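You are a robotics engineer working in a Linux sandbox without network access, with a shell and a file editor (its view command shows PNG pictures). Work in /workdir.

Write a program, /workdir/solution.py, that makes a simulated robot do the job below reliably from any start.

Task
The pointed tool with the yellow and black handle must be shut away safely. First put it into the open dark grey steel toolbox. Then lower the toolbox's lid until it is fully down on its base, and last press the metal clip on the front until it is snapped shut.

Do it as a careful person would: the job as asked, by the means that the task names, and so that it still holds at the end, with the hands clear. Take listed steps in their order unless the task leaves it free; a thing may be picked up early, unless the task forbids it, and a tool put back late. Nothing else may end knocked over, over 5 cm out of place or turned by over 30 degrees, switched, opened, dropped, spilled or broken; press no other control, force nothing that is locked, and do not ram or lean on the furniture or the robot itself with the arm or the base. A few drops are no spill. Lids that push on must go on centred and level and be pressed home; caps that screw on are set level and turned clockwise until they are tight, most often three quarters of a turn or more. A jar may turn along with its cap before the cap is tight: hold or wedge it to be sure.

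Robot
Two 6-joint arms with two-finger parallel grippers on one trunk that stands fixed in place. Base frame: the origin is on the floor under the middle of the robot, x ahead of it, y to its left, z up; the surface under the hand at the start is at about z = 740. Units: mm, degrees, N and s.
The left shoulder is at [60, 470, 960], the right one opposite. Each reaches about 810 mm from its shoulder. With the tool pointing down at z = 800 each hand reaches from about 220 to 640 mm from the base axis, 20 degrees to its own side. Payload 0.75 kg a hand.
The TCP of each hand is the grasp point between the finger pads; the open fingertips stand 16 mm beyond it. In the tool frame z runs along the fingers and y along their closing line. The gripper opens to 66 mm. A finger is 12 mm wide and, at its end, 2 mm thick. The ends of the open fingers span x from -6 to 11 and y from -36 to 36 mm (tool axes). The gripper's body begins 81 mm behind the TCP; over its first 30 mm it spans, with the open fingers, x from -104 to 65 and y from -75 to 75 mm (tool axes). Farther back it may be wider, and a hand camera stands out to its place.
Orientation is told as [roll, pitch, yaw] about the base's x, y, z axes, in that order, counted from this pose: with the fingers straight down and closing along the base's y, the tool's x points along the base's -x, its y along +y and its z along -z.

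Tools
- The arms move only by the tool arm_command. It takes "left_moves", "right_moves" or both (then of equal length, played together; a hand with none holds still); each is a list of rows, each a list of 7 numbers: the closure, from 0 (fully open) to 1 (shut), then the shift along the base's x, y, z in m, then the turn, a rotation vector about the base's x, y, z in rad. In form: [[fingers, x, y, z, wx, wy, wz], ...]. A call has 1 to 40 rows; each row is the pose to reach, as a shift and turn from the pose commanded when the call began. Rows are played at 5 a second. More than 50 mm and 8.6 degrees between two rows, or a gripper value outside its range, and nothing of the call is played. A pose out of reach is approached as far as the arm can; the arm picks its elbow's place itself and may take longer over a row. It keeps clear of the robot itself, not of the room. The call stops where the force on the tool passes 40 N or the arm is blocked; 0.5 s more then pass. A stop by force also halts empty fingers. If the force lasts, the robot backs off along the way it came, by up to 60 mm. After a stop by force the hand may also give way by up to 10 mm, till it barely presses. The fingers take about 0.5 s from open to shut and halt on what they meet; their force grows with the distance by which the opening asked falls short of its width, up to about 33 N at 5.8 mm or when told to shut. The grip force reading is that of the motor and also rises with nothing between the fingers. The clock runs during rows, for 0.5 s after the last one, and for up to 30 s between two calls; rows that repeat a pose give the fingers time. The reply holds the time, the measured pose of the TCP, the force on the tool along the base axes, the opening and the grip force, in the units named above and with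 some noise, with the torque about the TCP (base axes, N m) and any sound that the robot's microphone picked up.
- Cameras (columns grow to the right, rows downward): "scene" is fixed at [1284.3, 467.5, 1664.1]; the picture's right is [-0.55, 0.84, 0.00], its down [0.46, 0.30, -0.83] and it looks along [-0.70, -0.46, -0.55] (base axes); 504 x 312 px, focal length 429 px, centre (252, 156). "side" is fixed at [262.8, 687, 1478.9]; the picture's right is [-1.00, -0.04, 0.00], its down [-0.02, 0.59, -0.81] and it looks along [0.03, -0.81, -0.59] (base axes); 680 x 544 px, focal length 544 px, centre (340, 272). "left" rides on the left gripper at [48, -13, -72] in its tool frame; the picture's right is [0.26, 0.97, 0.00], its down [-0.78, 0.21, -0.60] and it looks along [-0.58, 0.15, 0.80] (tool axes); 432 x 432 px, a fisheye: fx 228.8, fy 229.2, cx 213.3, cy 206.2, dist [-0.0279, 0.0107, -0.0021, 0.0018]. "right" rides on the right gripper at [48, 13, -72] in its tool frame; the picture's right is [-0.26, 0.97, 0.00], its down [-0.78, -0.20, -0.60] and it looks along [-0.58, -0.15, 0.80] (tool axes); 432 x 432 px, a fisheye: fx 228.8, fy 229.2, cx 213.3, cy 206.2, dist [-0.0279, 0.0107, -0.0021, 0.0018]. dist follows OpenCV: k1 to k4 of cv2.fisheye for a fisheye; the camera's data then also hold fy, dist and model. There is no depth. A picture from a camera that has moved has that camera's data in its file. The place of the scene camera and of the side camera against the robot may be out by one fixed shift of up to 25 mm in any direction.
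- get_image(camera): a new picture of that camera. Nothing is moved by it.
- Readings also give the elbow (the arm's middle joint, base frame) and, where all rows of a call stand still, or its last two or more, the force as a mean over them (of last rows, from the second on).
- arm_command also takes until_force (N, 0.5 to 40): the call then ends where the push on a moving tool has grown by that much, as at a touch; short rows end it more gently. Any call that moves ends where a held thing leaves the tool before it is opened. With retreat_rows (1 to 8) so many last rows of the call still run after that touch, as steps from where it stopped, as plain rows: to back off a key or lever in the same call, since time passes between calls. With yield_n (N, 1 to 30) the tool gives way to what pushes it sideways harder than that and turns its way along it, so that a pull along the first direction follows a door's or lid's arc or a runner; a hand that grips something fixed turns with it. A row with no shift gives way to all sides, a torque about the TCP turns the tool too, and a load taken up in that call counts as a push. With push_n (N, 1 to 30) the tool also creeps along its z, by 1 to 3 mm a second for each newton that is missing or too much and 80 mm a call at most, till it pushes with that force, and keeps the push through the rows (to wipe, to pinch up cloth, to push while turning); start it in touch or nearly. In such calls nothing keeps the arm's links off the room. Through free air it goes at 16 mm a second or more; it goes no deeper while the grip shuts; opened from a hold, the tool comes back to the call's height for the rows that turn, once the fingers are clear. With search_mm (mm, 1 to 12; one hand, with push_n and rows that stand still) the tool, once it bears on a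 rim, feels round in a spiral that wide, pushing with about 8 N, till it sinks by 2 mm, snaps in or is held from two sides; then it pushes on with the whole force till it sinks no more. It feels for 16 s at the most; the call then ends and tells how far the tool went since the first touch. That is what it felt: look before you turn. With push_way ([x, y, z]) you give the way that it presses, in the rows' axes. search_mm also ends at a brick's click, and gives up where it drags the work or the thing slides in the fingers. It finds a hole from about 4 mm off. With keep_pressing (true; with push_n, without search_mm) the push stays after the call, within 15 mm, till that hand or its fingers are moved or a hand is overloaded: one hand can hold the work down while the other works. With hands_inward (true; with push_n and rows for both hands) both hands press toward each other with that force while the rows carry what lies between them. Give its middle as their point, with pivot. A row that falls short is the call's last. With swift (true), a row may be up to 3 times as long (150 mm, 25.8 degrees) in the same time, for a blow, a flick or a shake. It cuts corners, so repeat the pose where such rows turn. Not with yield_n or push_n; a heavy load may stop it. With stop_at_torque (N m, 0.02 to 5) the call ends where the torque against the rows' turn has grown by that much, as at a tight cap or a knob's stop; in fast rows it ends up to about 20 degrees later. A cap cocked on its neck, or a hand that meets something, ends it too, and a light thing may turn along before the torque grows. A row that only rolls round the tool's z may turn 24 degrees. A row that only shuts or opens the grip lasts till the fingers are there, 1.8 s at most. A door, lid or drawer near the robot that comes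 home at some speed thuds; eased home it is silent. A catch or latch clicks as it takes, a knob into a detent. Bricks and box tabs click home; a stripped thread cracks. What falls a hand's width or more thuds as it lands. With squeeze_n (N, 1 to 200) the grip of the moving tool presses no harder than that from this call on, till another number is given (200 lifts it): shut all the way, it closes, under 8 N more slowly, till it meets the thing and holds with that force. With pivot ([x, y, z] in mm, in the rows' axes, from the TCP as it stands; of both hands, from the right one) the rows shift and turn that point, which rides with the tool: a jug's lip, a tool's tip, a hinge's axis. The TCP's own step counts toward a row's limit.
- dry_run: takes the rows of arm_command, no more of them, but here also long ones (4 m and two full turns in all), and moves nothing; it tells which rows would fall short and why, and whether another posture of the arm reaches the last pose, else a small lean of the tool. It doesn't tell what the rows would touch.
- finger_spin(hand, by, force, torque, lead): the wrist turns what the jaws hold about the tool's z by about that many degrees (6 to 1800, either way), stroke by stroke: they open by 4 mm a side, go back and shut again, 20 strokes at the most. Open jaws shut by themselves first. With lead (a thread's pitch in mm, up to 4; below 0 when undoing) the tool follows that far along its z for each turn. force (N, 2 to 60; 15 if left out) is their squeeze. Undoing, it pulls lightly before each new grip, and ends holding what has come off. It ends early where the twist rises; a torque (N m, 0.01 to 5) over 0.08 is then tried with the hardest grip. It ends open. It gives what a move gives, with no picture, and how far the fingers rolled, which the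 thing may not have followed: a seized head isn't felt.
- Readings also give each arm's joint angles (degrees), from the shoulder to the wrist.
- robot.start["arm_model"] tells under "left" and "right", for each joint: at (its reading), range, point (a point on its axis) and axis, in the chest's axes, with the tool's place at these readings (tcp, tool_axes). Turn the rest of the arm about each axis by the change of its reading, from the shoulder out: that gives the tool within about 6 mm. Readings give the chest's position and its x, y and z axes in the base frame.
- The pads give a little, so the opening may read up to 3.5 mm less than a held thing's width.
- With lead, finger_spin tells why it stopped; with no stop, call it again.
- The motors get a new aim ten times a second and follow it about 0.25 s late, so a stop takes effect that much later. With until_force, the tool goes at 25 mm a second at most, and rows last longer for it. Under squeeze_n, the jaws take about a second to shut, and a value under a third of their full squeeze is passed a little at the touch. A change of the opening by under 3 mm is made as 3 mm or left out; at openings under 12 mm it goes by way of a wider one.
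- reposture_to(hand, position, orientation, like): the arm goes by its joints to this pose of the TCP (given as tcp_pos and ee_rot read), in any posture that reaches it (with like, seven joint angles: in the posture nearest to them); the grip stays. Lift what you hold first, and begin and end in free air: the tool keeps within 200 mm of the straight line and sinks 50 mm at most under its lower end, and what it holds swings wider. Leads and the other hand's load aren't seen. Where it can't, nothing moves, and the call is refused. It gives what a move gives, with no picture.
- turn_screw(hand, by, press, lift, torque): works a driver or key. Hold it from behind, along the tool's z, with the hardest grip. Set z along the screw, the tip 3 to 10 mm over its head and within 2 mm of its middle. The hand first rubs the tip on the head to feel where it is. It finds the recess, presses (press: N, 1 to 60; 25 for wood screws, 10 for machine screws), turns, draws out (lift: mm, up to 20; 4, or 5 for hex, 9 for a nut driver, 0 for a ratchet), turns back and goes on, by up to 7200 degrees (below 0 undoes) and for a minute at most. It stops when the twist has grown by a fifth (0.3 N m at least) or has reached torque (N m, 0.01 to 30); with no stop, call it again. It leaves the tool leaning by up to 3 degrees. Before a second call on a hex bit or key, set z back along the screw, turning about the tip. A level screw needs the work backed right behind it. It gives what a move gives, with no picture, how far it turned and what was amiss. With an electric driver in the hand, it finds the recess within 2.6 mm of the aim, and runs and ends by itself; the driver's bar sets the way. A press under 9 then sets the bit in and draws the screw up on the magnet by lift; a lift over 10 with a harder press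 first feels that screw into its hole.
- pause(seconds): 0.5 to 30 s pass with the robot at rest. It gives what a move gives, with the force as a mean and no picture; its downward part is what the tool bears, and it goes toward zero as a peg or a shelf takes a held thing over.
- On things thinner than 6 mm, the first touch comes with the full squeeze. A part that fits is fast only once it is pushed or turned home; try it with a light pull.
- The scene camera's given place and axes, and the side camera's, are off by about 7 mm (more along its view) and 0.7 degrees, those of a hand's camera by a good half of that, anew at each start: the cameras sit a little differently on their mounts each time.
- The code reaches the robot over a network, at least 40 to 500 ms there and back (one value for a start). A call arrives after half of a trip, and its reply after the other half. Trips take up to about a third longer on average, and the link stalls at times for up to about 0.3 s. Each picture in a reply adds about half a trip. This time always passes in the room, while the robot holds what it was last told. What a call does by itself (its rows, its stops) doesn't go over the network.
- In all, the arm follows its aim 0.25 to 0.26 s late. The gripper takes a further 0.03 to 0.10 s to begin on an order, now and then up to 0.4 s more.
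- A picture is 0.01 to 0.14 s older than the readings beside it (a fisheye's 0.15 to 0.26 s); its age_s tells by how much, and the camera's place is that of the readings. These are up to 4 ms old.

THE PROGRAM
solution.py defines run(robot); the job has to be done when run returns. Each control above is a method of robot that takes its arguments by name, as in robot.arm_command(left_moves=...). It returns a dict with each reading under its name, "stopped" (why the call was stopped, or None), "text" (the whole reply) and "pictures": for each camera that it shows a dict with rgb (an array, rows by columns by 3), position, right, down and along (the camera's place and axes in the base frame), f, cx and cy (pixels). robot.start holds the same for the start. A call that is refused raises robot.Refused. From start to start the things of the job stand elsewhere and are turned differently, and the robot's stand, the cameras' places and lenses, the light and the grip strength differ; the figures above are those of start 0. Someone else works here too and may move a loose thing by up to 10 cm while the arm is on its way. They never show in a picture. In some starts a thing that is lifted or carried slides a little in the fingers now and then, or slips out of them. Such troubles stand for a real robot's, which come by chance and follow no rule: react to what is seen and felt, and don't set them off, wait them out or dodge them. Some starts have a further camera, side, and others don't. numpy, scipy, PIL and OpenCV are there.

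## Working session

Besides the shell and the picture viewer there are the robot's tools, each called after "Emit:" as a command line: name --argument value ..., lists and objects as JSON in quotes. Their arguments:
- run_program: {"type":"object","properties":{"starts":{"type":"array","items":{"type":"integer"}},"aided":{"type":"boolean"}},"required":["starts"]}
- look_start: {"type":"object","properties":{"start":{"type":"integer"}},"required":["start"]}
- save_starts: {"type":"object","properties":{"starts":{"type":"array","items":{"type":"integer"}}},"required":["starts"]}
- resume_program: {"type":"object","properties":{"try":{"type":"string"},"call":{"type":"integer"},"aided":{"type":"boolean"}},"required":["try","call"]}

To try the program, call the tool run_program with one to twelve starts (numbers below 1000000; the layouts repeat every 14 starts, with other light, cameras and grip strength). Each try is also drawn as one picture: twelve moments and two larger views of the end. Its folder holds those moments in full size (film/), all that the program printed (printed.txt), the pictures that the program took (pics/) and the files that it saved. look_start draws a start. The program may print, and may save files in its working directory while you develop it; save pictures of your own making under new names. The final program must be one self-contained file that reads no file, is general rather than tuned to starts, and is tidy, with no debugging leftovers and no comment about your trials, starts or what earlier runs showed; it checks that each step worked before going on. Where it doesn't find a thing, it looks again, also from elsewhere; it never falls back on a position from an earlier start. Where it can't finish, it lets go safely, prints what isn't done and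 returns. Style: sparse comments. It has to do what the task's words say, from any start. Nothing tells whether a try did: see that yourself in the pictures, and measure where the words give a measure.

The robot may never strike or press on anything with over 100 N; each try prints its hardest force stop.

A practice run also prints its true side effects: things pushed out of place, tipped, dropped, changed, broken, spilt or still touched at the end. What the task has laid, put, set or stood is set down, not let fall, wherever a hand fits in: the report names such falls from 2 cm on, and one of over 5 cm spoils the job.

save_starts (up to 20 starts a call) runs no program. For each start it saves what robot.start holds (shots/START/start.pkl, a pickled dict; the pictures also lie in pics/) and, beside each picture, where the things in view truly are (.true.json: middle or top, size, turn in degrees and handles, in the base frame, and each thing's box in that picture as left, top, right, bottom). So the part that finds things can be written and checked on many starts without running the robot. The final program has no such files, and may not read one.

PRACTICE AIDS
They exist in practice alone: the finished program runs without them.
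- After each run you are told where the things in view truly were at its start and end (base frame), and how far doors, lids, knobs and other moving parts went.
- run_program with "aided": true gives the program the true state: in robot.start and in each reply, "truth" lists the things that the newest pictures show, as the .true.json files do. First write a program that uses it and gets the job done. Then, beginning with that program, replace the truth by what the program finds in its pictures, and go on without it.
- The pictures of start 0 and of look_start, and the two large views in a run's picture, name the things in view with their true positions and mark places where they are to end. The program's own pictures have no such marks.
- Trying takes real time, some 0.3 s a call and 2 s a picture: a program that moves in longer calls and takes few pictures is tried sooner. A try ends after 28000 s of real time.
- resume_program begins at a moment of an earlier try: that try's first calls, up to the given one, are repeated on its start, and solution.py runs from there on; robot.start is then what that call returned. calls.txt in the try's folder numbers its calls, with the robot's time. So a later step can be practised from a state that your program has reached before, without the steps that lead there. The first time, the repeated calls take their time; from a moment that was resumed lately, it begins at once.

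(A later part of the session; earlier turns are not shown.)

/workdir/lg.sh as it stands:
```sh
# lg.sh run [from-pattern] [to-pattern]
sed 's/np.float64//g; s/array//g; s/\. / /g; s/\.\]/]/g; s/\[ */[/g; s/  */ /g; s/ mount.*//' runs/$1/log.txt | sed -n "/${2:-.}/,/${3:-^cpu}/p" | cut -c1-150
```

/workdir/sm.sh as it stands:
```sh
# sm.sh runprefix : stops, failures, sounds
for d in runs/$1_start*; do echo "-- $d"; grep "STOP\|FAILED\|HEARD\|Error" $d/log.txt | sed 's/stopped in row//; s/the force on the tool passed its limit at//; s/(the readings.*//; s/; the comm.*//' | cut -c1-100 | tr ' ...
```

Emit:
run_program --starts '[62,63,64,65,66,67,68,69,70,71,72,88]'

```text
start 62: the program ran to its end; ended at 282 s after 137 calls; force stops 0; side effects: none; picture: runs/031_start62/film.png
truly, at the start (base frame, mm): punch-down tool middle [379.0, 269.0, 752.0], turned 167.0 degrees; steel toolbox middle [483.0, -40.0, 807.0], turned -125.0 degrees; steel toolbox lid middle [613.0, -131.0, 970.0], turned to 105.0 degrees (shut 0.0, open 105.0); toolbox latch middle [319.0, -5.0, 809.0], turned to 70.0 degrees (shut 0.0, open 70.0); wire nut middle [354.0, -162.0, 755.0], turned -119.0 degrees; wire nut middle [373.0, -134.0, 755.0], turned -124.0 degrees; pull grip box middle [426.0, -92.0, 764.0], turned -127.0 degrees; screwdriver middle [390.0, -44.0, 756.0], turned -126.0 degrees
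truly, at the end (base frame, mm): steel toolbox middle [481.0, -39.0, 807.0], turned -125.0 degrees; steel toolbox lid middle [481.0, -39.0, 904.0], turned to -0.0 degrees (shut 0.0, open 105.0); toolbox latch middle [349.0, -25.0, 846.0], turned to 0.0 degrees (shut 0.0, open 70.0); white test lead middle [551.0, 424.0, 743.0]; keystone jack middle [566.0, -370.0, 755.0], turned -98.0 degrees; keystone jack middle [567.0, -401.0, 755.0], turned -107.0 degrees; keystone jack middle [571.0, -437.0, 755.0], turned -114.0 degrees; white lead second plug middle [532.0, 573.0, 746.0], turned 0.0 degrees; white lead first plug middle [572.0, 548.0, 746.0], turned 0.0 degrees; keystone jack middle [616.0, -405.0, 755.0], turned -97.0 degrees; jacks bin middle [615.0, -410.0, 762.0], turned -90.0 degrees; keystone jack middle [618.0, -372.0, 755.0], turned -108.0 degrees; keystone jack middle [620.0, -441.0, 755.0], turned -65.0 degrees; green test lead middle [621.0, 424.0, 743.0]
truly, parts that move: steel toolbox lid turns from 0 (shut) to 105 (open) degrees: 105 at the start, -0 to 105 on the way, -0 at the end; toolbox latch turns from 0 (shut) to 70 (open) degrees: 70 at the start, -0 to 70 on the way, 0 at the end; insert press power switch turns from -24 (shut) to 24 (open) degrees: -24 at the start, -24 to -24 on the way, -24 at the end; insert press handle slides from 0 (shut) to 62 (open) mm: -0 at the start, -0 to -0 on the way, -0 at the end; cell tester test button slides from 0 (shut) to 3 (open) mm: -0 at the start, -0 to -0 on the way, -0 at the end

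start 63: the program ran to its end; ended at 302 s after 146 calls; force stops 0; side effects: none; picture: runs/031_start63/film.png
truly, at the start (base frame, mm): punch-down tool middle [435.0, 249.0, 752.0], turned 117.0 degrees; steel toolbox middle [533.0, -90.0, 807.0], turned -125.0 degrees; steel toolbox lid middle [663.0, -181.0, 970.0], turned to 105.0 degrees (shut 0.0, open 105.0); toolbox latch middle [369.0, -55.0, 809.0], turned to 70.0 degrees (shut 0.0, open 70.0); wire nut middle [404.0, -212.0, 755.0], turned -119.0 degrees; wire nut middle [423.0, -184.0, 755.0], turned -124.0 degrees; pull grip box middle [476.0, -142.0, 764.0], turned -127.0 degrees; screwdriver middle [440.0, -94.0, 756.0], turned -126.0 degrees
truly, at the end (base frame, mm): punch-down tool middle [517.0, -185.0, 756.0], turned 57.0 degrees; steel toolbox middle [533.0, -89.0, 807.0], turned -125.0 degrees; steel toolbox lid middle [533.0, -89.0, 904.0], turned to -0.0 degrees (shut 0.0, open 105.0); toolbox latch middle [401.0, -76.0, 846.0], turned to 0.0 degrees (shut 0.0, open 70.0); pull grip box middle [476.0, -142.0, 764.0], turned -127.0 degrees; white test lead middle [601.0, 374.0, 743.0]; white lead second plug middle [582.0, 523.0, 746.0], turned 0.0 degrees; keystone jack middle [617.0, -451.0, 755.0], turned -107.0 degrees
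truly, parts that move: steel toolbox lid turns from 0 (shut) to 105 (open) degrees: 105 at the start, -0 to 105 on the way, -0 at the end; toolbox latch turns from 0 (shut) to 70 (open) degrees: 70 at the start, -0 to 70 on the way, 0 at the end; white lead first plug latch tab turns from 0 (shut) to 7 (open) degrees: -0 at the start, -0 to -0 on the way, -0 at the end; insert press power switch turns from -24 (shut) to 24 (open) degrees: -24 at the start, -24 to -24 on the way, -24 at the end; insert press handle slides from 0 (shut) to 62 (open) mm: -0 at the start, -0 to -0 on the way, -0 at the end; cell tester test button slides from 0 (shut) to 3 (open) mm: -0 at the start, -0 to -0 on the way, -0 at the end

start 64: the program ran to its end; ended at 277 s after 136 calls; force stops 1, the hardest at 45 N; side effects: none; picture: runs/031_start64/film.png
truly, at the start (base frame, mm): punch-down tool middle [412.0, 256.0, 752.0], turned 8.0 degrees; steel toolbox middle [483.0, -40.0, 807.0], turned -125.0 degrees; steel toolbox lid middle [613.0, -131.0, 970.0], turned to 105.0 degrees (shut 0.0, open 105.0); toolbox latch middle [319.0, -5.0, 809.0], turned to 70.0 degrees (shut 0.0, open 70.0); wire nut middle [354.0, -162.0, 755.0], turned -119.0 degrees; wire nut middle [373.0, -134.0, 755.0], turned -124.0 degrees; pull grip box middle [426.0, -92.0, 764.0], turned -127.0 degrees; screwdriver middle [390.0, -44.0, 756.0], turned -126.0 degrees
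truly, at the end (base frame, mm): steel toolbox middle [479.0, -40.0, 807.0], turned -127.0 degrees; steel toolbox lid middle [479.0, -40.0, 904.0], turned to -0.0 degrees (shut 0.0, open 105.0); toolbox latch middle [348.0, -22.0, 846.0], turned to 0.0 degrees (shut 0.0, open 70.0); white test lead middle [551.0, 424.0, 743.0]; keystone jack middle [566.0, -370.0, 755.0], turned -98.0 degrees; keystone jack middle [567.0, -401.0, 755.0], turned -107.0 degrees; keystone jack middle [571.0, -437.0, 755.0], turned -114.0 degrees; keystone jack middle [616.0, -404.0, 755.0], turned -97.0 degrees; jacks bin middle [615.0, -410.0, 762.0], turned -90.0 degrees; keystone jack middle [618.0, -372.0, 755.0], turned -108.0 degrees; white lead first plug middle [572.0, 548.0, 746.0], turned 0.0 degrees; keystone jack middle [620.0, -441.0, 755.0], turned -65.0 degrees
truly, parts that move: steel toolbox lid turns from 0 (shut) to 105 (open) degrees: 105 at the start, -0 to 105 on the way, -0 at the end; toolbox latch turns from 0 (shut) to 70 (open) degrees: 70 at the start, 0 to 70 on the way, 0 at the end; insert press power switch turns from -24 (shut) to 24 (open) degrees: -24 at the start, -24 to -24 on the way, -24 at the end; insert press handle slides from 0 (shut) to 62 (open) mm: -0 at the start, -0 to -0 on the way, -0 at the end; cell tester test button slides from 0 (shut) to 3 (open) mm: -0 at the start, -0 to -0 on the way, -0 at the end

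start 65: the program ran to its end; ended at 296 s after 135 calls; force stops 0; side effects: none; picture: runs/031_start65/film.png
truly, at the start (base frame, mm): punch-down tool middle [413.0, 198.0, 752.0], turned 121.0 degrees; steel toolbox middle [483.0, -140.0, 807.0], turned -125.0 degrees; steel toolbox lid middle [613.0, -231.0, 970.0], turned to 105.0 degrees (shut 0.0, open 105.0); toolbox latch middle [319.0, -105.0, 809.0], turned to 70.0 degrees (shut 0.0, open 70.0); wire nut middle [354.0, -262.0, 755.0], turned -119.0 degrees; wire nut middle [373.0, -234.0, 755.0], turned -124.0 degrees; pull grip box middle [426.0, -192.0, 764.0], turned -127.0 degrees; screwdriver middle [390.0, -144.0, 756.0], turned -126.0 degrees
truly, at the end (base frame, mm): steel toolbox middle [475.0, -140.0, 807.0], turned -126.0 degrees; steel toolbox lid middle [475.0, -140.0, 904.0], turned to -0.0 degrees (shut 0.0, open 105.0); toolbox latch middle [343.0, -124.0, 846.0], turned to 0.0 degrees (shut 0.0, open 70.0); white lead second plug middle [532.0, 473.0, 746.0], turned 0.0 degrees; keystone jack middle [566.0, -470.0, 755.0], turned -98.0 degrees; white test lead middle [551.0, 324.0, 743.0]; keystone jack middle [567.0, -501.0, 755.0], turned -107.0 degrees; white lead first plug middle [572.0, 448.0, 746.0], turned 0.0 degrees; keystone jack middle [571.0, -537.0, 755.0], turned -114.0 degrees; green lead second plug middle [602.0, 473.0, 746.0], turned 0.0 degrees; keystone jack middle [618.0, -472.0, 755.0], turned -108.0 degrees
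truly, parts that move: steel toolbox lid turns from 0 (shut) to 105 (open) degrees: 105 at the start, -0 to 105 on the way, -0 at the end; toolbox latch turns from 0 (shut) to 70 (open) degrees: 70 at the start, -0 to 70 on the way, 0 at the end; white lead second plug latch tab turns from 0 (shut) to 7 (open) degrees: -0 at the start, -0 to -0 on the way, -0 at the end; insert press handle slides from 0 (shut) to 62 (open) mm: -0 at the start, -0 to -0 on the way, -0 at the end; insert press power switch turns from -24 (shut) to 24 (open) degrees: -24 at the start, -24 to -24 on the way, -24 at the end; white lead first plug latch tab turns from 0 (shut) to 7 (open) degrees: -0 at the start, -0 to -0 on the way, -0 at the end; cell tester test button slides from 0 (shut) to 3 (open) mm: -0 at the start, -0 to -0 on the way, -0 at the end

start 66: the program ran to its end; ended at 313 s after 136 calls; force stops 1, the hardest at 40 N; side effects: none; picture: runs/031_start66/film.png
truly, at the start (base frame, mm): punch-down tool middle [471.0, 273.0, 752.0], turned 159.0 degrees; steel toolbox middle [533.0, -40.0, 807.0], turned -125.0 degrees; steel toolbox lid middle [663.0, -131.0, 970.0], turned to 105.0 degrees (shut 0.0, open 105.0); toolbox latch middle [369.0, -5.0, 809.0], turned to 70.0 degrees (shut 0.0, open 70.0); wire nut middle [404.0, -162.0, 755.0], turned -119.0 degrees; wire nut middle [423.0, -134.0, 755.0], turned -124.0 degrees; pull grip box middle [476.0, -92.0, 764.0], turned -127.0 degrees; screwdriver middle [440.0, -44.0, 756.0], turned -126.0 degrees
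truly, at the end (base frame, mm): steel toolbox middle [524.0, -38.0, 807.0], turned -127.0 degrees; steel toolbox lid middle [524.0, -38.0, 904.0], turned to -0.0 degrees (shut 0.0, open 105.0); toolbox latch middle [393.0, -21.0, 846.0], turned to 0.0 degrees (shut 0.0, open 70.0); white test lead middle [601.0, 424.0, 743.0]; keystone jack middle [617.0, -401.0, 755.0], turned -107.0 degrees; keystone jack middle [616.0, -370.0, 755.0], turned -98.0 degrees; keystone jack middle [621.0, -437.0, 755.0], turned -114.0 degrees
truly, parts that move: steel toolbox lid turns from 0 (shut) to 105 (open) degrees: 105 at the start, -0 to 105 on the way, -0 at the end; toolbox latch turns from 0 (shut) to 70 (open) degrees: 70 at the start, -0 to 70 on the way, 0 at the end; white lead second plug latch tab turns from 0 (shut) to 7 (open) degrees: -0 at the start, -0 to -0 on the way, -0 at the end; white lead first plug latch tab turns from 0 (shut) to 7 (open) degrees: -0 at the start, -0 to -0 on the way, -0 at the end; cell tester test button slides from 0 (shut) to 3 (open) mm: -0 at the start, -0 to -0 on the way, -0 at the end; insert press power switch turns from -24 (shut) to 24 (open) degrees: -24 at the start, -24 to -24 on the way, -24 at the end

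start 67: the program ran to its end; ended at 336 s after 151 calls; force stops 1, the hardest at 40 N; side effects: none; picture: runs/031_start67/film.png
truly, at the start (base frame, mm): punch-down tool middle [469.0, 219.0, 752.0], turned 3.0 degrees; steel toolbox middle [533.0, -90.0, 807.0], turned -125.0 degrees; steel toolbox lid middle [663.0, -181.0, 970.0], turned to 105.0 degrees (shut 0.0, open 105.0); toolbox latch middle [369.0, -55.0, 809.0], turned to 70.0 degrees (shut 0.0, open 70.0); wire nut middle [404.0, -212.0, 755.0], turned -119.0 degrees; wire nut middle [423.0, -184.0, 755.0], turned -124.0 degrees; pull grip box middle [476.0, -142.0, 764.0], turned -127.0 degrees; screwdriver middle [440.0, -94.0, 756.0], turned -126.0 degrees
truly, at the end (base frame, mm): steel toolbox middle [537.0, -92.0, 807.0], turned -126.0 degrees; steel toolbox lid middle [536.0, -92.0, 904.0], turned to -0.0 degrees (shut 0.0, open 105.0); toolbox latch middle [405.0, -77.0, 846.0], turned to 0.0 degrees (shut 0.0, open 70.0); white test lead middle [601.0, 374.0, 743.0]; keystone jack middle [617.0, -451.0, 755.0], turned -107.0 degrees
truly, parts that move: steel toolbox lid turns from 0 (shut) to 105 (open) degrees: 105 at the start, -0 to 105 on the way, -0 at the end; toolbox latch turns from 0 (shut) to 70 (open) degrees: 70 at the start, 0 to 70 on the way, 0 at the end; insert press power switch turns from -24 (shut) to 24 (open) degrees: -24 at the start, -24 to -24 on the way, -24 at the end; insert press handle slides from 0 (shut) to 62 (open) mm: -0 at the start, -0 to -0 on the way, -0 at the end; cell tester test button slides from 0 (shut) to 3 (open) mm: -0 at the start, -0 to -0 on the way, -0 at the end

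start 68: the program ran to its end; ended at 341 s after 168 calls; force stops 2, the hardest at 40 N; side effects: none; picture: runs/031_start68/film.png
truly, at the start (base frame, mm): punch-down tool middle [447.0, 160.0, 752.0], turned -158.0 degrees; steel toolbox middle [533.0, -140.0, 807.0], turned -125.0 degrees; steel toolbox lid middle [663.0, -231.0, 970.0], turned to 105.0 degrees (shut 0.0, open 105.0); toolbox latch middle [369.0, -105.0, 809.0], turned to 70.0 degrees (shut 0.0, open 70.0); wire nut middle [404.0, -262.0, 755.0], turned -119.0 degrees; wire nut middle [423.0, -234.0, 755.0], turned -124.0 degrees; pull grip box middle [476.0, -192.0, 764.0], turned -127.0 degrees; screwdriver middle [440.0, -144.0, 756.0], turned -126.0 degrees
truly, at the end (base frame, mm): punch-down tool middle [520.0, -239.0, 756.0], turned 54.0 degrees; steel toolbox middle [534.0, -142.0, 807.0], turned -125.0 degrees; steel toolbox lid middle [534.0, -142.0, 904.0], turned to -0.0 degrees (shut 0.0, open 105.0); toolbox latch middle [402.0, -128.0, 846.0], turned to 0.0 degrees (shut 0.0, open 70.0); wire nut middle [404.0, -263.0, 755.0], turned -119.0 degrees; wire nut middle [423.0, -235.0, 755.0], turned -124.0 degrees; pull grip box middle [478.0, -193.0, 764.0], turned -127.0 degrees; white lead second plug middle [582.0, 473.0, 746.0], turned 0.0 degrees; keystone jack middle [616.0, -470.0, 755.0], turned -98.0 degrees; screwdriver middle [441.0, -145.0, 756.0], turned -127.0 degrees; white test lead middle [601.0, 324.0, 743.0]
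truly, parts that move: steel toolbox lid turns from 0 (shut) to 105 (open) degrees: 105 at the start, -0 to 105 on the way, -0 at the end; toolbox latch turns from 0 (shut) to 70 (open) degrees: 70 at the start, 0 to 70 on the way, 0 at the end; insert press power switch turns from -24 (shut) to 24 (open) degrees: -24 at the start, -24 to -24 on the way, -24 at the end; insert press handle slides from 0 (shut) to 62 (open) mm: -0 at the start, -0 to -0 on the way, -0 at the end; cell tester test button slides from 0 (shut) to 3 (open) mm: -0 at the start, -0 to -0 on the way, -0 at the end

start 69: the program ran to its end; ended at 267 s after 125 calls; force stops 0; side effects: none; picture: runs/031_start69/film.png
truly, at the start (base frame, mm): punch-down tool middle [421.0, 246.0, 752.0], turned 106.0 degrees; steel toolbox middle [446.0, -102.0, 807.0], turned -108.0 degrees; steel toolbox lid middle [597.0, -152.0, 970.0], turned to 105.0 degrees (shut 0.0, open 105.0); toolbox latch middle [279.0, -116.0, 809.0], turned to 70.0 degrees (shut 0.0, open 70.0); wire nut middle [368.0, -224.0, 755.0], turned -107.0 degrees; pull grip box middle [407.0, -169.0, 764.0], turned -110.0 degrees; wire nut middle [358.0, -256.0, 755.0], turned -102.0 degrees; screwdriver middle [358.0, -133.0, 756.0], turned -109.0 degrees
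truly, at the end (base frame, mm): steel toolbox middle [446.0, -103.0, 807.0], turned -108.0 degrees; steel toolbox lid middle [446.0, -103.0, 904.0], turned to -0.0 degrees (shut 0.0, open 105.0); toolbox latch middle [316.0, -129.0, 846.0], turned to 0.0 degrees (shut 0.0, open 70.0); keystone jack middle [566.0, -420.0, 755.0], turned -98.0 degrees; white test lead middle [551.0, 374.0, 743.0]; keystone jack middle [567.0, -451.0, 755.0], turned -107.0 degrees; white lead second plug middle [532.0, 523.0, 746.0], turned 0.0 degrees; keystone jack middle [571.0, -487.0, 755.0], turned -114.0 degrees; white lead first plug middle [572.0, 498.0, 746.0], turned 0.0 degrees; keystone jack middle [618.0, -422.0, 755.0], turned -108.0 degrees; keystone jack middle [616.0, -455.0, 755.0], turned -97.0 degrees; jacks bin middle [615.0, -460.0, 762.0], turned -90.0 degrees
truly, parts that move: steel toolbox lid turns from 0 (shut) to 105 (open) degrees: 105 at the start, -0 to 105 on the way, -0 at the end; toolbox latch turns from 0 (shut) to 70 (open) degrees: 70 at the start, -0 to 70 on the way, 0 at the end; insert press power switch turns from -24 (shut) to 24 (open) degrees: -24 at the start, -24 to -24 on the way, -24 at the end; insert press handle slides from 0 (shut) to 62 (open) mm: -0 at the start, -0 to -0 on the way, -0 at the end; cell tester test button slides from 0 (shut) to 3 (open) mm: -0 at the start, -0 to -0 on the way, -0 at the end

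start 70: the program ran to its end; ended at 353 s after 191 calls; force stops 0; side effects: none; picture: runs/031_start70/film.png
truly, at the start (base frame, mm): punch-down tool middle [398.0, 190.0, 752.0], turned 131.0 degrees; steel toolbox middle [483.0, -140.0, 807.0], turned -125.0 degrees; steel toolbox lid middle [613.0, -231.0, 970.0], turned to 105.0 degrees (shut 0.0, open 105.0); toolbox latch middle [319.0, -105.0, 809.0], turned to 70.0 degrees (shut 0.0, open 70.0); wire nut middle [373.0, -234.0, 755.0], turned -124.0 degrees; wire nut middle [354.0, -262.0, 755.0], turned -119.0 degrees; pull grip box middle [426.0, -192.0, 764.0], turned -127.0 degrees; screwdriver middle [390.0, -144.0, 756.0], turned -126.0 degrees; white lead second plug middle [532.0, 473.0, 746.0], turned 0.0 degrees; white lead first plug middle [572.0, 448.0, 746.0], turned 0.0 degrees; green lead second plug middle [602.0, 473.0, 746.0], turned 0.0 degrees; wall plate middle [506.0, -132.0, 747.0], turned -123.0 degrees; white test lead middle [551.0, 324.0, 743.0]; cable stub middle [590.0, 582.0, 746.0], turned -85.0 degrees; outlet box middle [542.0, -56.0, 778.0], turned -125.0 degrees
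truly, at the end (base frame, mm): steel toolbox middle [482.0, -140.0, 807.0], turned -125.0 degrees; steel toolbox lid middle [482.0, -140.0, 904.0], turned to -0.0 degrees (shut 0.0, open 105.0); toolbox latch middle [350.0, -126.0, 846.0], turned to 0.0 degrees (shut 0.0, open 70.0); white lead second plug middle [532.0, 473.0, 746.0], turned 0.0 degrees; keystone jack middle [566.0, -470.0, 755.0], turned -98.0 degrees; white test lead middle [551.0, 324.0, 743.0]; keystone jack middle [567.0, -501.0, 755.0], turned -107.0 degrees; white lead first plug middle [572.0, 448.0, 746.0], turned 0.0 degrees; keystone jack middle [571.0, -537.0, 755.0], turned -114.0 degrees; green lead second plug middle [602.0, 473.0, 746.0], turned 0.0 degrees; keystone jack middle [618.0, -472.0, 755.0], turned -108.0 degrees
truly, parts that move: steel toolbox lid turns from 0 (shut) to 105 (open) degrees: 105 at the start, -0 to 105 on the way, -0 at the end; toolbox latch turns from 0 (shut) to 70 (open) degrees: 70 at the start, -0 to 70 on the way, 0 at the end; white lead first plug latch tab turns from 0 (shut) to 7 (open) degrees: -0 at the start, -0 to -0 on the way, -0 at the end; insert press handle slides from 0 (shut) to 62 (open) mm: -0 at the start, -0 to -0 on the way, -0 at the end; green lead first plug latch tab turns from 0 (shut) to 7 (open) degrees: -0 at the start, -0 to -0 on the way, -0 at the end; cell tester test button slides from 0 (shut) to 3 (open) mm: -0 at the start, -0 to -0 on the way, -0 at the end

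start 71: the program ran to its end; ended at 306 s after 142 calls; force stops 0; side effects: none; picture: runs/031_start71/film.png
truly, at the start (base frame, mm): punch-down tool middle [409.0, 193.0, 752.0], turned 50.0 degrees; steel toolbox middle [483.0, -140.0, 807.0], turned -125.0 degrees; steel toolbox lid middle [613.0, -231.0, 970.0], turned to 105.0 degrees (shut 0.0, open 105.0); toolbox latch middle [319.0, -105.0, 809.0], turned to 70.0 degrees (shut 0.0, open 70.0); wire nut middle [354.0, -262.0, 755.0], turned -119.0 degrees; wire nut middle [373.0, -234.0, 755.0], turned -124.0 degrees; pull grip box middle [426.0, -192.0, 764.0], turned -127.0 degrees; screwdriver middle [390.0, -144.0, 756.0], turned -126.0 degrees; wall plate middle [506.0, -132.0, 747.0], turned -123.0 degrees
truly, at the end (base frame, mm): steel toolbox middle [478.0, -139.0, 807.0], turned -126.0 degrees; steel toolbox lid middle [478.0, -139.0, 904.0], turned to -0.0 degrees (shut 0.0, open 105.0); toolbox latch middle [346.0, -124.0, 846.0], turned to 0.0 degrees (shut 0.0, open 70.0); keystone jack middle [566.0, -470.0, 755.0], turned -98.0 degrees; keystone jack middle [567.0, -501.0, 755.0], turned -107.0 degrees; white test lead middle [551.0, 324.0, 743.0]; keystone jack middle [571.0, -537.0, 755.0], turned -114.0 degrees; keystone jack middle [618.0, -472.0, 755.0], turned -108.0 degrees; keystone jack middle [616.0, -505.0, 755.0], turned -97.0 degrees
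truly, parts that move: steel toolbox lid turns from 0 (shut) to 105 (open) degrees: 105 at the start, -0 to 105 on the way, -0 at the end; toolbox latch turns from 0 (shut) to 70 (open) degrees: 70 at the start, -0 to 70 on the way, 0 at the end; insert press power switch turns from -24 (shut) to 24 (open) degrees: -24 at the start, -24 to -24 on the way, -24 at the end; insert press handle slides from 0 (shut) to 62 (open) mm: -0 at the start, -0 to -0 on the way, -0 at the end; cell tester test button slides from 0 (shut) to 3 (open) mm: -0 at the start, -0 to -0 on the way, -0 at the end

start 72: the program ran to its end; ended at 282 s after 132 calls; force stops 0; side effects: none; picture: runs/031_start72/film.png
truly, at the start (base frame, mm): punch-down tool middle [405.0, 162.0, 752.0], turned 178.0 degrees; steel toolbox middle [451.0, -114.0, 807.0], turned -130.0 degrees; steel toolbox lid middle [573.0, -215.0, 970.0], turned to 105.0 degrees (shut 0.0, open 105.0); toolbox latch middle [291.0, -66.0, 809.0], turned to 70.0 degrees (shut 0.0, open 70.0); wire nut middle [313.0, -225.0, 755.0], turned -123.0 degrees; wire nut middle [334.0, -199.0, 755.0], turned -128.0 degrees; pull grip box middle [390.0, -162.0, 764.0], turned -132.0 degrees; white lead second plug middle [532.0, 473.0, 746.0], turned 0.0 degrees; screwdriver middle [358.0, -111.0, 756.0], turned -131.0 degrees; white lead first plug middle [572.0, 448.0, 746.0], turned 0.0 degrees; green lead second plug middle [602.0, 473.0, 746.0], turned 0.0 degrees; wall plate middle [475.0, -108.0, 747.0], turned -127.0 degrees; white test lead middle [551.0, 324.0, 743.0]; cable stub middle [590.0, 582.0, 746.0], turned -85.0 degrees; green lead first plug middle [642.0, 448.0, 746.0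], turned 0.0 degrees
truly, at the end (base frame, mm): steel toolbox middle [450.0, -115.0, 807.0], turned -129.0 degrees; steel toolbox lid middle [450.0, -115.0, 904.0], turned to -0.0 degrees (shut 0.0, open 105.0); toolbox latch middle [320.0, -91.0, 846.0], turned to 0.0 degrees (shut 0.0, open 70.0); white lead second plug middle [532.0, 473.0, 746.0], turned 0.0 degrees; keystone jack middle [566.0, -470.0, 755.0], turned -98.0 degrees; white test lead middle [551.0, 324.0, 743.0]; keystone jack middle [567.0, -501.0, 755.0], turned -107.0 degrees; white lead first plug middle [572.0, 448.0, 746.0], turned 0.0 degrees; keystone jack middle [571.0, -537.0, 755.0], turned -114.0 degrees; green lead second plug middle [602.0, 473.0, 746.0], turned 0.0 degrees; keystone jack middle [618.0, -472.0, 755.0], turned -108.0 degrees
truly, parts that move: steel toolbox lid turns from 0 (shut) to 105 (open) degrees: 105 at the start, -0 to 105 on the way, -0 at the end; toolbox latch turns from 0 (shut) to 70 (open) degrees: 70 at the start, -0 to 70 on the way, 0 at the end; insert press handle slides from 0 (shut) to 62 (open) mm: -0 at the start, -0 to -0 on the way, -0 at the end; insert press power switch turns from -24 (shut) to 24 (open) degrees: -24 at the start, -24 to -24 on the way, -24 at the end

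start 88: the program ran to its end; ended at 284 s after 122 calls; force stops 1, the hardest at 40 N; side effects: none; picture: runs/031_start88/film.png
truly, at the start (base frame, mm): punch-down tool middle [408.0, 221.0, 752.0], turned 153.0 degrees; steel toolbox middle [457.0, -105.0, 807.0], turned -97.0 degrees; steel toolbox lid middle [615.0, -124.0, 970.0], turned to 105.0 degrees (shut 0.0, open 105.0); toolbox latch middle [296.0, -152.0, 809.0], turned to 70.0 degrees (shut 0.0, open 70.0); screwdriver middle [377.0, -153.0, 756.0], turned -98.0 degrees; pull grip box middle [432.0, -178.0, 764.0], turned -99.0 degrees; wire nut middle [405.0, -240.0, 755.0], turned -96.0 degrees; wire nut middle [402.0, -274.0, 755.0], turned -90.0 degrees; outlet box middle [469.0, -3.0, 778.0], turned -97.0 degrees; cable tie roll middle [465.0, 70.0, 753.0], turned -98.0 degrees; wall plate middle [474.0, -87.0, 747.0], turned -94.0 degrees
truly, at the end (base frame, mm): steel toolbox middle [461.0, -108.0, 807.0], turned -96.0 degrees; steel toolbox lid middle [461.0, -108.0, 904.0], turned to -0.0 degrees (shut 0.0, open 105.0); toolbox latch middle [340.0, -161.0, 846.0], turned to 0.0 degrees (shut 0.0, open 70.0); keystone jack middle [566.0, -420.0, 755.0], turned -98.0 degrees; white test lead middle [551.0, 374.0, 743.0]; keystone jack middle [567.0, -451.0, 755.0], turned -107.0 degrees; white lead second plug middle [532.0, 523.0, 746.0], turned 0.0 degrees; keystone jack middle [571.0, -487.0, 755.0], turned -114.0 degrees; white lead first plug middle [572.0, 498.0, 746.0], turned 0.0 degrees; keystone jack middle [618.0, -422.0, 755.0], turned -108.0 degrees; keystone jack middle [616.0, -454.0, 755.0], turned -97.0 degrees
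truly, parts that move: steel toolbox lid turns from 0 (shut) to 105 (open) degrees: 105 at the start, -0 to 105 on the way, -0 at the end; toolbox latch turns from 0 (shut) to 70 (open) degrees: 70 at the start, 0 to 70 on the way, 0 at the end; white lead second plug latch tab turns from 0 (shut) to 7 (open) degrees: -0 at the start, -0 to -0 on the way, -0 at the end; white lead first plug latch tab turns from 0 (shut) to 7 (open) degrees: -0 at the start, -0 to -0 on the way, -0 at the end; insert press power switch turns from -24 (shut) to 24 (open) degrees: -24 at the start, -24 to -24 on the way, -24 at the end; insert press handle slides from 0 (shut) to 62 (open) mm: -0 at the start, -0 to -0 on the way, -0 at the end; cell tester test button slides from 0 (shut) to 3 (open) mm: -0 at the start, -0 to -0 on the way, -0 at the end; filament scale tare button slides from 0 (shut) to 3 (open) mm: -0 at the start, -0 to -0 on the way, -0 at the end
```

```bash
cd /workdir; sh sm.sh 031
```

```text
-- runs/031_start62
 HEARD 127 heard: click;
-- runs/031_start63
!!!! FAILED ('the tool has moved under the hand',); HEARD 136 heard: click;
-- runs/031_start64
 STOP 128 3 (left hand): 45 N ; HEARD 128 heard: click;
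-- runs/031_start65
 HEARD 83 heard: thud; HEARD 125 heard: click;
-- runs/031_start66
 STOP 96 22 (left hand): the held thing left the tool; STOP 128 3 (left hand): 40 N ; HEARD 128 heard: click;
-- runs/031_start67
 STOP 21 7 (left hand): the held thing left the tool;!!!! FAILED ('the tool slipped out of the fingers',); STOP 112 21 (left hand): the held thing left the tool; STOP 143 3 (left hand): 40 N ; HEARD 143 heard: click;
-- runs/031_start68
 STOP 132 3 (left hand): 40 N ;!!!! FAILED ('the clip has not snapped shut',); STOP 160 2 (left hand): 40 N ; HEARD 160 heard: click;
-- runs/031_start69
 HEARD 115 heard: click;
-- runs/031_start70
!!!! FAILED ('the tool has moved under the hand',); STOP 31 9 (left hand): the held thing left the tool;!!!! FAILED ('the tool slipped out of the fingers',); STOP 54 7 (left hand): the held thing left the tool;!!!! FAILED ('the tool slipped out of the fingers',); HEARD 181 heard: click;
-- runs/031_start71
!!!! FAILED ('the tool has gone from under the hand',); HEARD 90 heard: thud; HEARD 132 heard: click;
-- runs/031_start72
 STOP 94 22 (right hand): the held thing left the tool; HEARD 122 heard: click;
-- runs/031_start88
 STOP 114 2 (left hand): 40 N ; HEARD 114 heard: click;
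```

```bash
cd /workdir && sh lg.sh 031_start70 "." "== hand_over" | grep "TOOL\|FAILED\|HELD\|gap2\|gap0" | sed 's/ oF.*//' | head -48; echo; sh lg.sh 031_start68 "== hold_lid" "== snap_clip" | grep -B3 -A2 "STOP" | sed 's/ q\[.*//; s/the force on.*limit//'
```

```text
 TOOL None
 TOOL [428 160 750] [-66 75 1] 0.5 0
 TOOL [418 171 748] [-64 77 -3] 0.5 [-7.7 -0.4 141.6]
 TOOL [389 124 750] [-74 67 -1] 7.1 [-34.5 -52.8 56.9]
!!!! FAILED ('the tool has moved under the hand',)
 TOOL None
 TOOL [392 101 751] [-64 77 1] 0.3 0
 TOOL [383 113 751] [-64 77 -2] 0.3 [3 -5.1 139.1]
 TOOL [382 113 752] [-64 77 -3] 0.5 [-17.1 -1.1 53.5]
 TOOL [382 114 753] [-64 77 -3] 0.9 [-17.2 -1.3 20.7]
 TOOL [383 113 752] [-64 77 -3] 0.8 [-20.9 -1.2 5.9]
 30 l t50 p[367 128 758] err[0 0 0] gap21 F[-12 0 7]
!!!! FAILED ('the tool slipped out of the fingers',)
 32 l t55 p[366 133 936] err[-1 1 -12] gap0 F[1 0 -8]
 TOOL None
 TOOL [374 119 749] [-61 79 -1] 1.0 [-140.6 254.1 283.2]
 TOOL [384 107 751] [-60 80 1] 0.3 0
 TOOL [374 121 756] [-61 79 -1] 0.2 [2.8 -0.9 133.3]
 TOOL [374 119 753] [-62 79 -2] 0.8 [-17.2 -2.4 58.9]
 TOOL [374 119 752] [-61 79 -3] 1.0 [-17.9 -0.5 21 ]
 TOOL [374 119 752] [-61 79 -3] 1.0 [-20.4 0.4 8 ]
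 53 l t87 p[361 134 760] err[0 0 0] gap21 F[7 -1 9]
!!!! FAILED ('the tool slipped out of the fingers',)
 55 l t92 p[357 138 924] err[-0 1 -13] gap0 F[-0 0 -8]
 TOOL None
 TOOL [366 124 752] [-60 80 -1] 0.6 [-137.5 262.2 286.6]
 TOOL [380 114 752] [-60 80 1] 0.4 0
 TOOL [369 127 756] [-60 80 -2] 0.2 [3.7 -2.7 133.6]
 TOOL [370 126 753] [-60 80 -3] 0.7 [-17.4 -1.8 58.3]
 TOOL [370 126 752] [-60 80 -3] 0.7 [-18.2 -1 22.7]
 TOOL [370 125 752] [-60 80 -3] 1.1 [-23.7 1.1 5.9]
 75 l t123 p[353 141 758] err[0 0 0] gap21 F[-9 1 13]
 76 l t125 p[354 144 838] err[-3 3 -19] gap21 F[-1 1 -10]
 TOOL [369 126 830] [-61 79 1] 0.8 [-24.7 0.9 6.4]
 HELD left [-24.7 0 6.4] [100 -0 7]
 78 l t130 p[396 85 992] err[8 -1 7] gap21 F[8 1 -1]
 79 l t131 p[388 89 995] err[-1 -1 10] gap21 F[2 -1 5]
 80 l t132 p[390 90 983] err[-0 -0 -2] gap21 F[-7 -2 4]
 TOOL [414 82 981] [-100 -1 1] 2.1 [-24.9 0.7 7 ]
 HELD left [-24.9 0 7 ] [100 -0 8]
 TOOL [420 81 975] [-100 -1 4] 3.9 [-2.6 14.6 126.3]
 TOOL [418 82 975] [-100 -0 5] 4.8 [-16.9 -0.7 58.9]
 TOOL [416 82 975] [-100 -0 5] 6.0 [-19.3 -2.7 7.9]
 89 r t151 p[435 75 972] err[0 0 0] gap21 F[-2 -19 5]
 TOOL [417 83 973] [-100 1 6] 5.2 [-19.7 -0.7 7.5]
 HELD right [-19.7 -0 7.5] [-100 -0 1]
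 94 r t168 p[407 -264 920] err[-3 -2 -5] gap21 F[6 19 -2]
 TOOL [422 -248 909] [-60 -78 16] 0.8 [-21.1 0.2 10.8]

 129 l t270 p[371 -117 886] err[1 -1 0] gap10 F[-17 11 2] oF[8 -6 23] st524
 130 l t271 p[372 -118 886] err[-3 -0 0] gap10 F[-24 14 4] oF[9 -6 22] st526
 131 l t272 p[372 -118 886] err[-1 0 0] gap10 F[-24 15 4] oF[8 -6 23] st527
 STOP 132 stopped in row 3 (left hand):  at 40 N (the readings are from after the stop); the commanded
 132 l t274 p[372 -118 886] err[-7 -10 -1] gap10 F[-3 1 2] oF[-5 -7 -3] st528
 133 l t276 p[337 -77 930] err[5 -1 -11] gap10 F[16 -10 -5] oF[-3 -5 -1] st487
--
 157 l t318 p[370 -124 895] err[0 0 -1] gap10 F[-19 13 1] oF[12 -3 23] st553
 158 l t319 p[371 -124 895] err[-2 -4 -2] gap10 F[-26 15 2] oF[12 -2 23] st553
 159 l t320 p[372 -124 895] err[-7 -10 -0] gap10 F[-20 3 5] oF[11 -2 22] st554
 STOP 160 stopped in row 2 (left hand):  at 40 N (the readings are from after the stop); the commanded
 HEARD 160 heard: click
 160 l t321 p[378 -124 895] err[-32 -49 0] gap10 F[7 -5 0] oF[-4 -4 -3] st554
```

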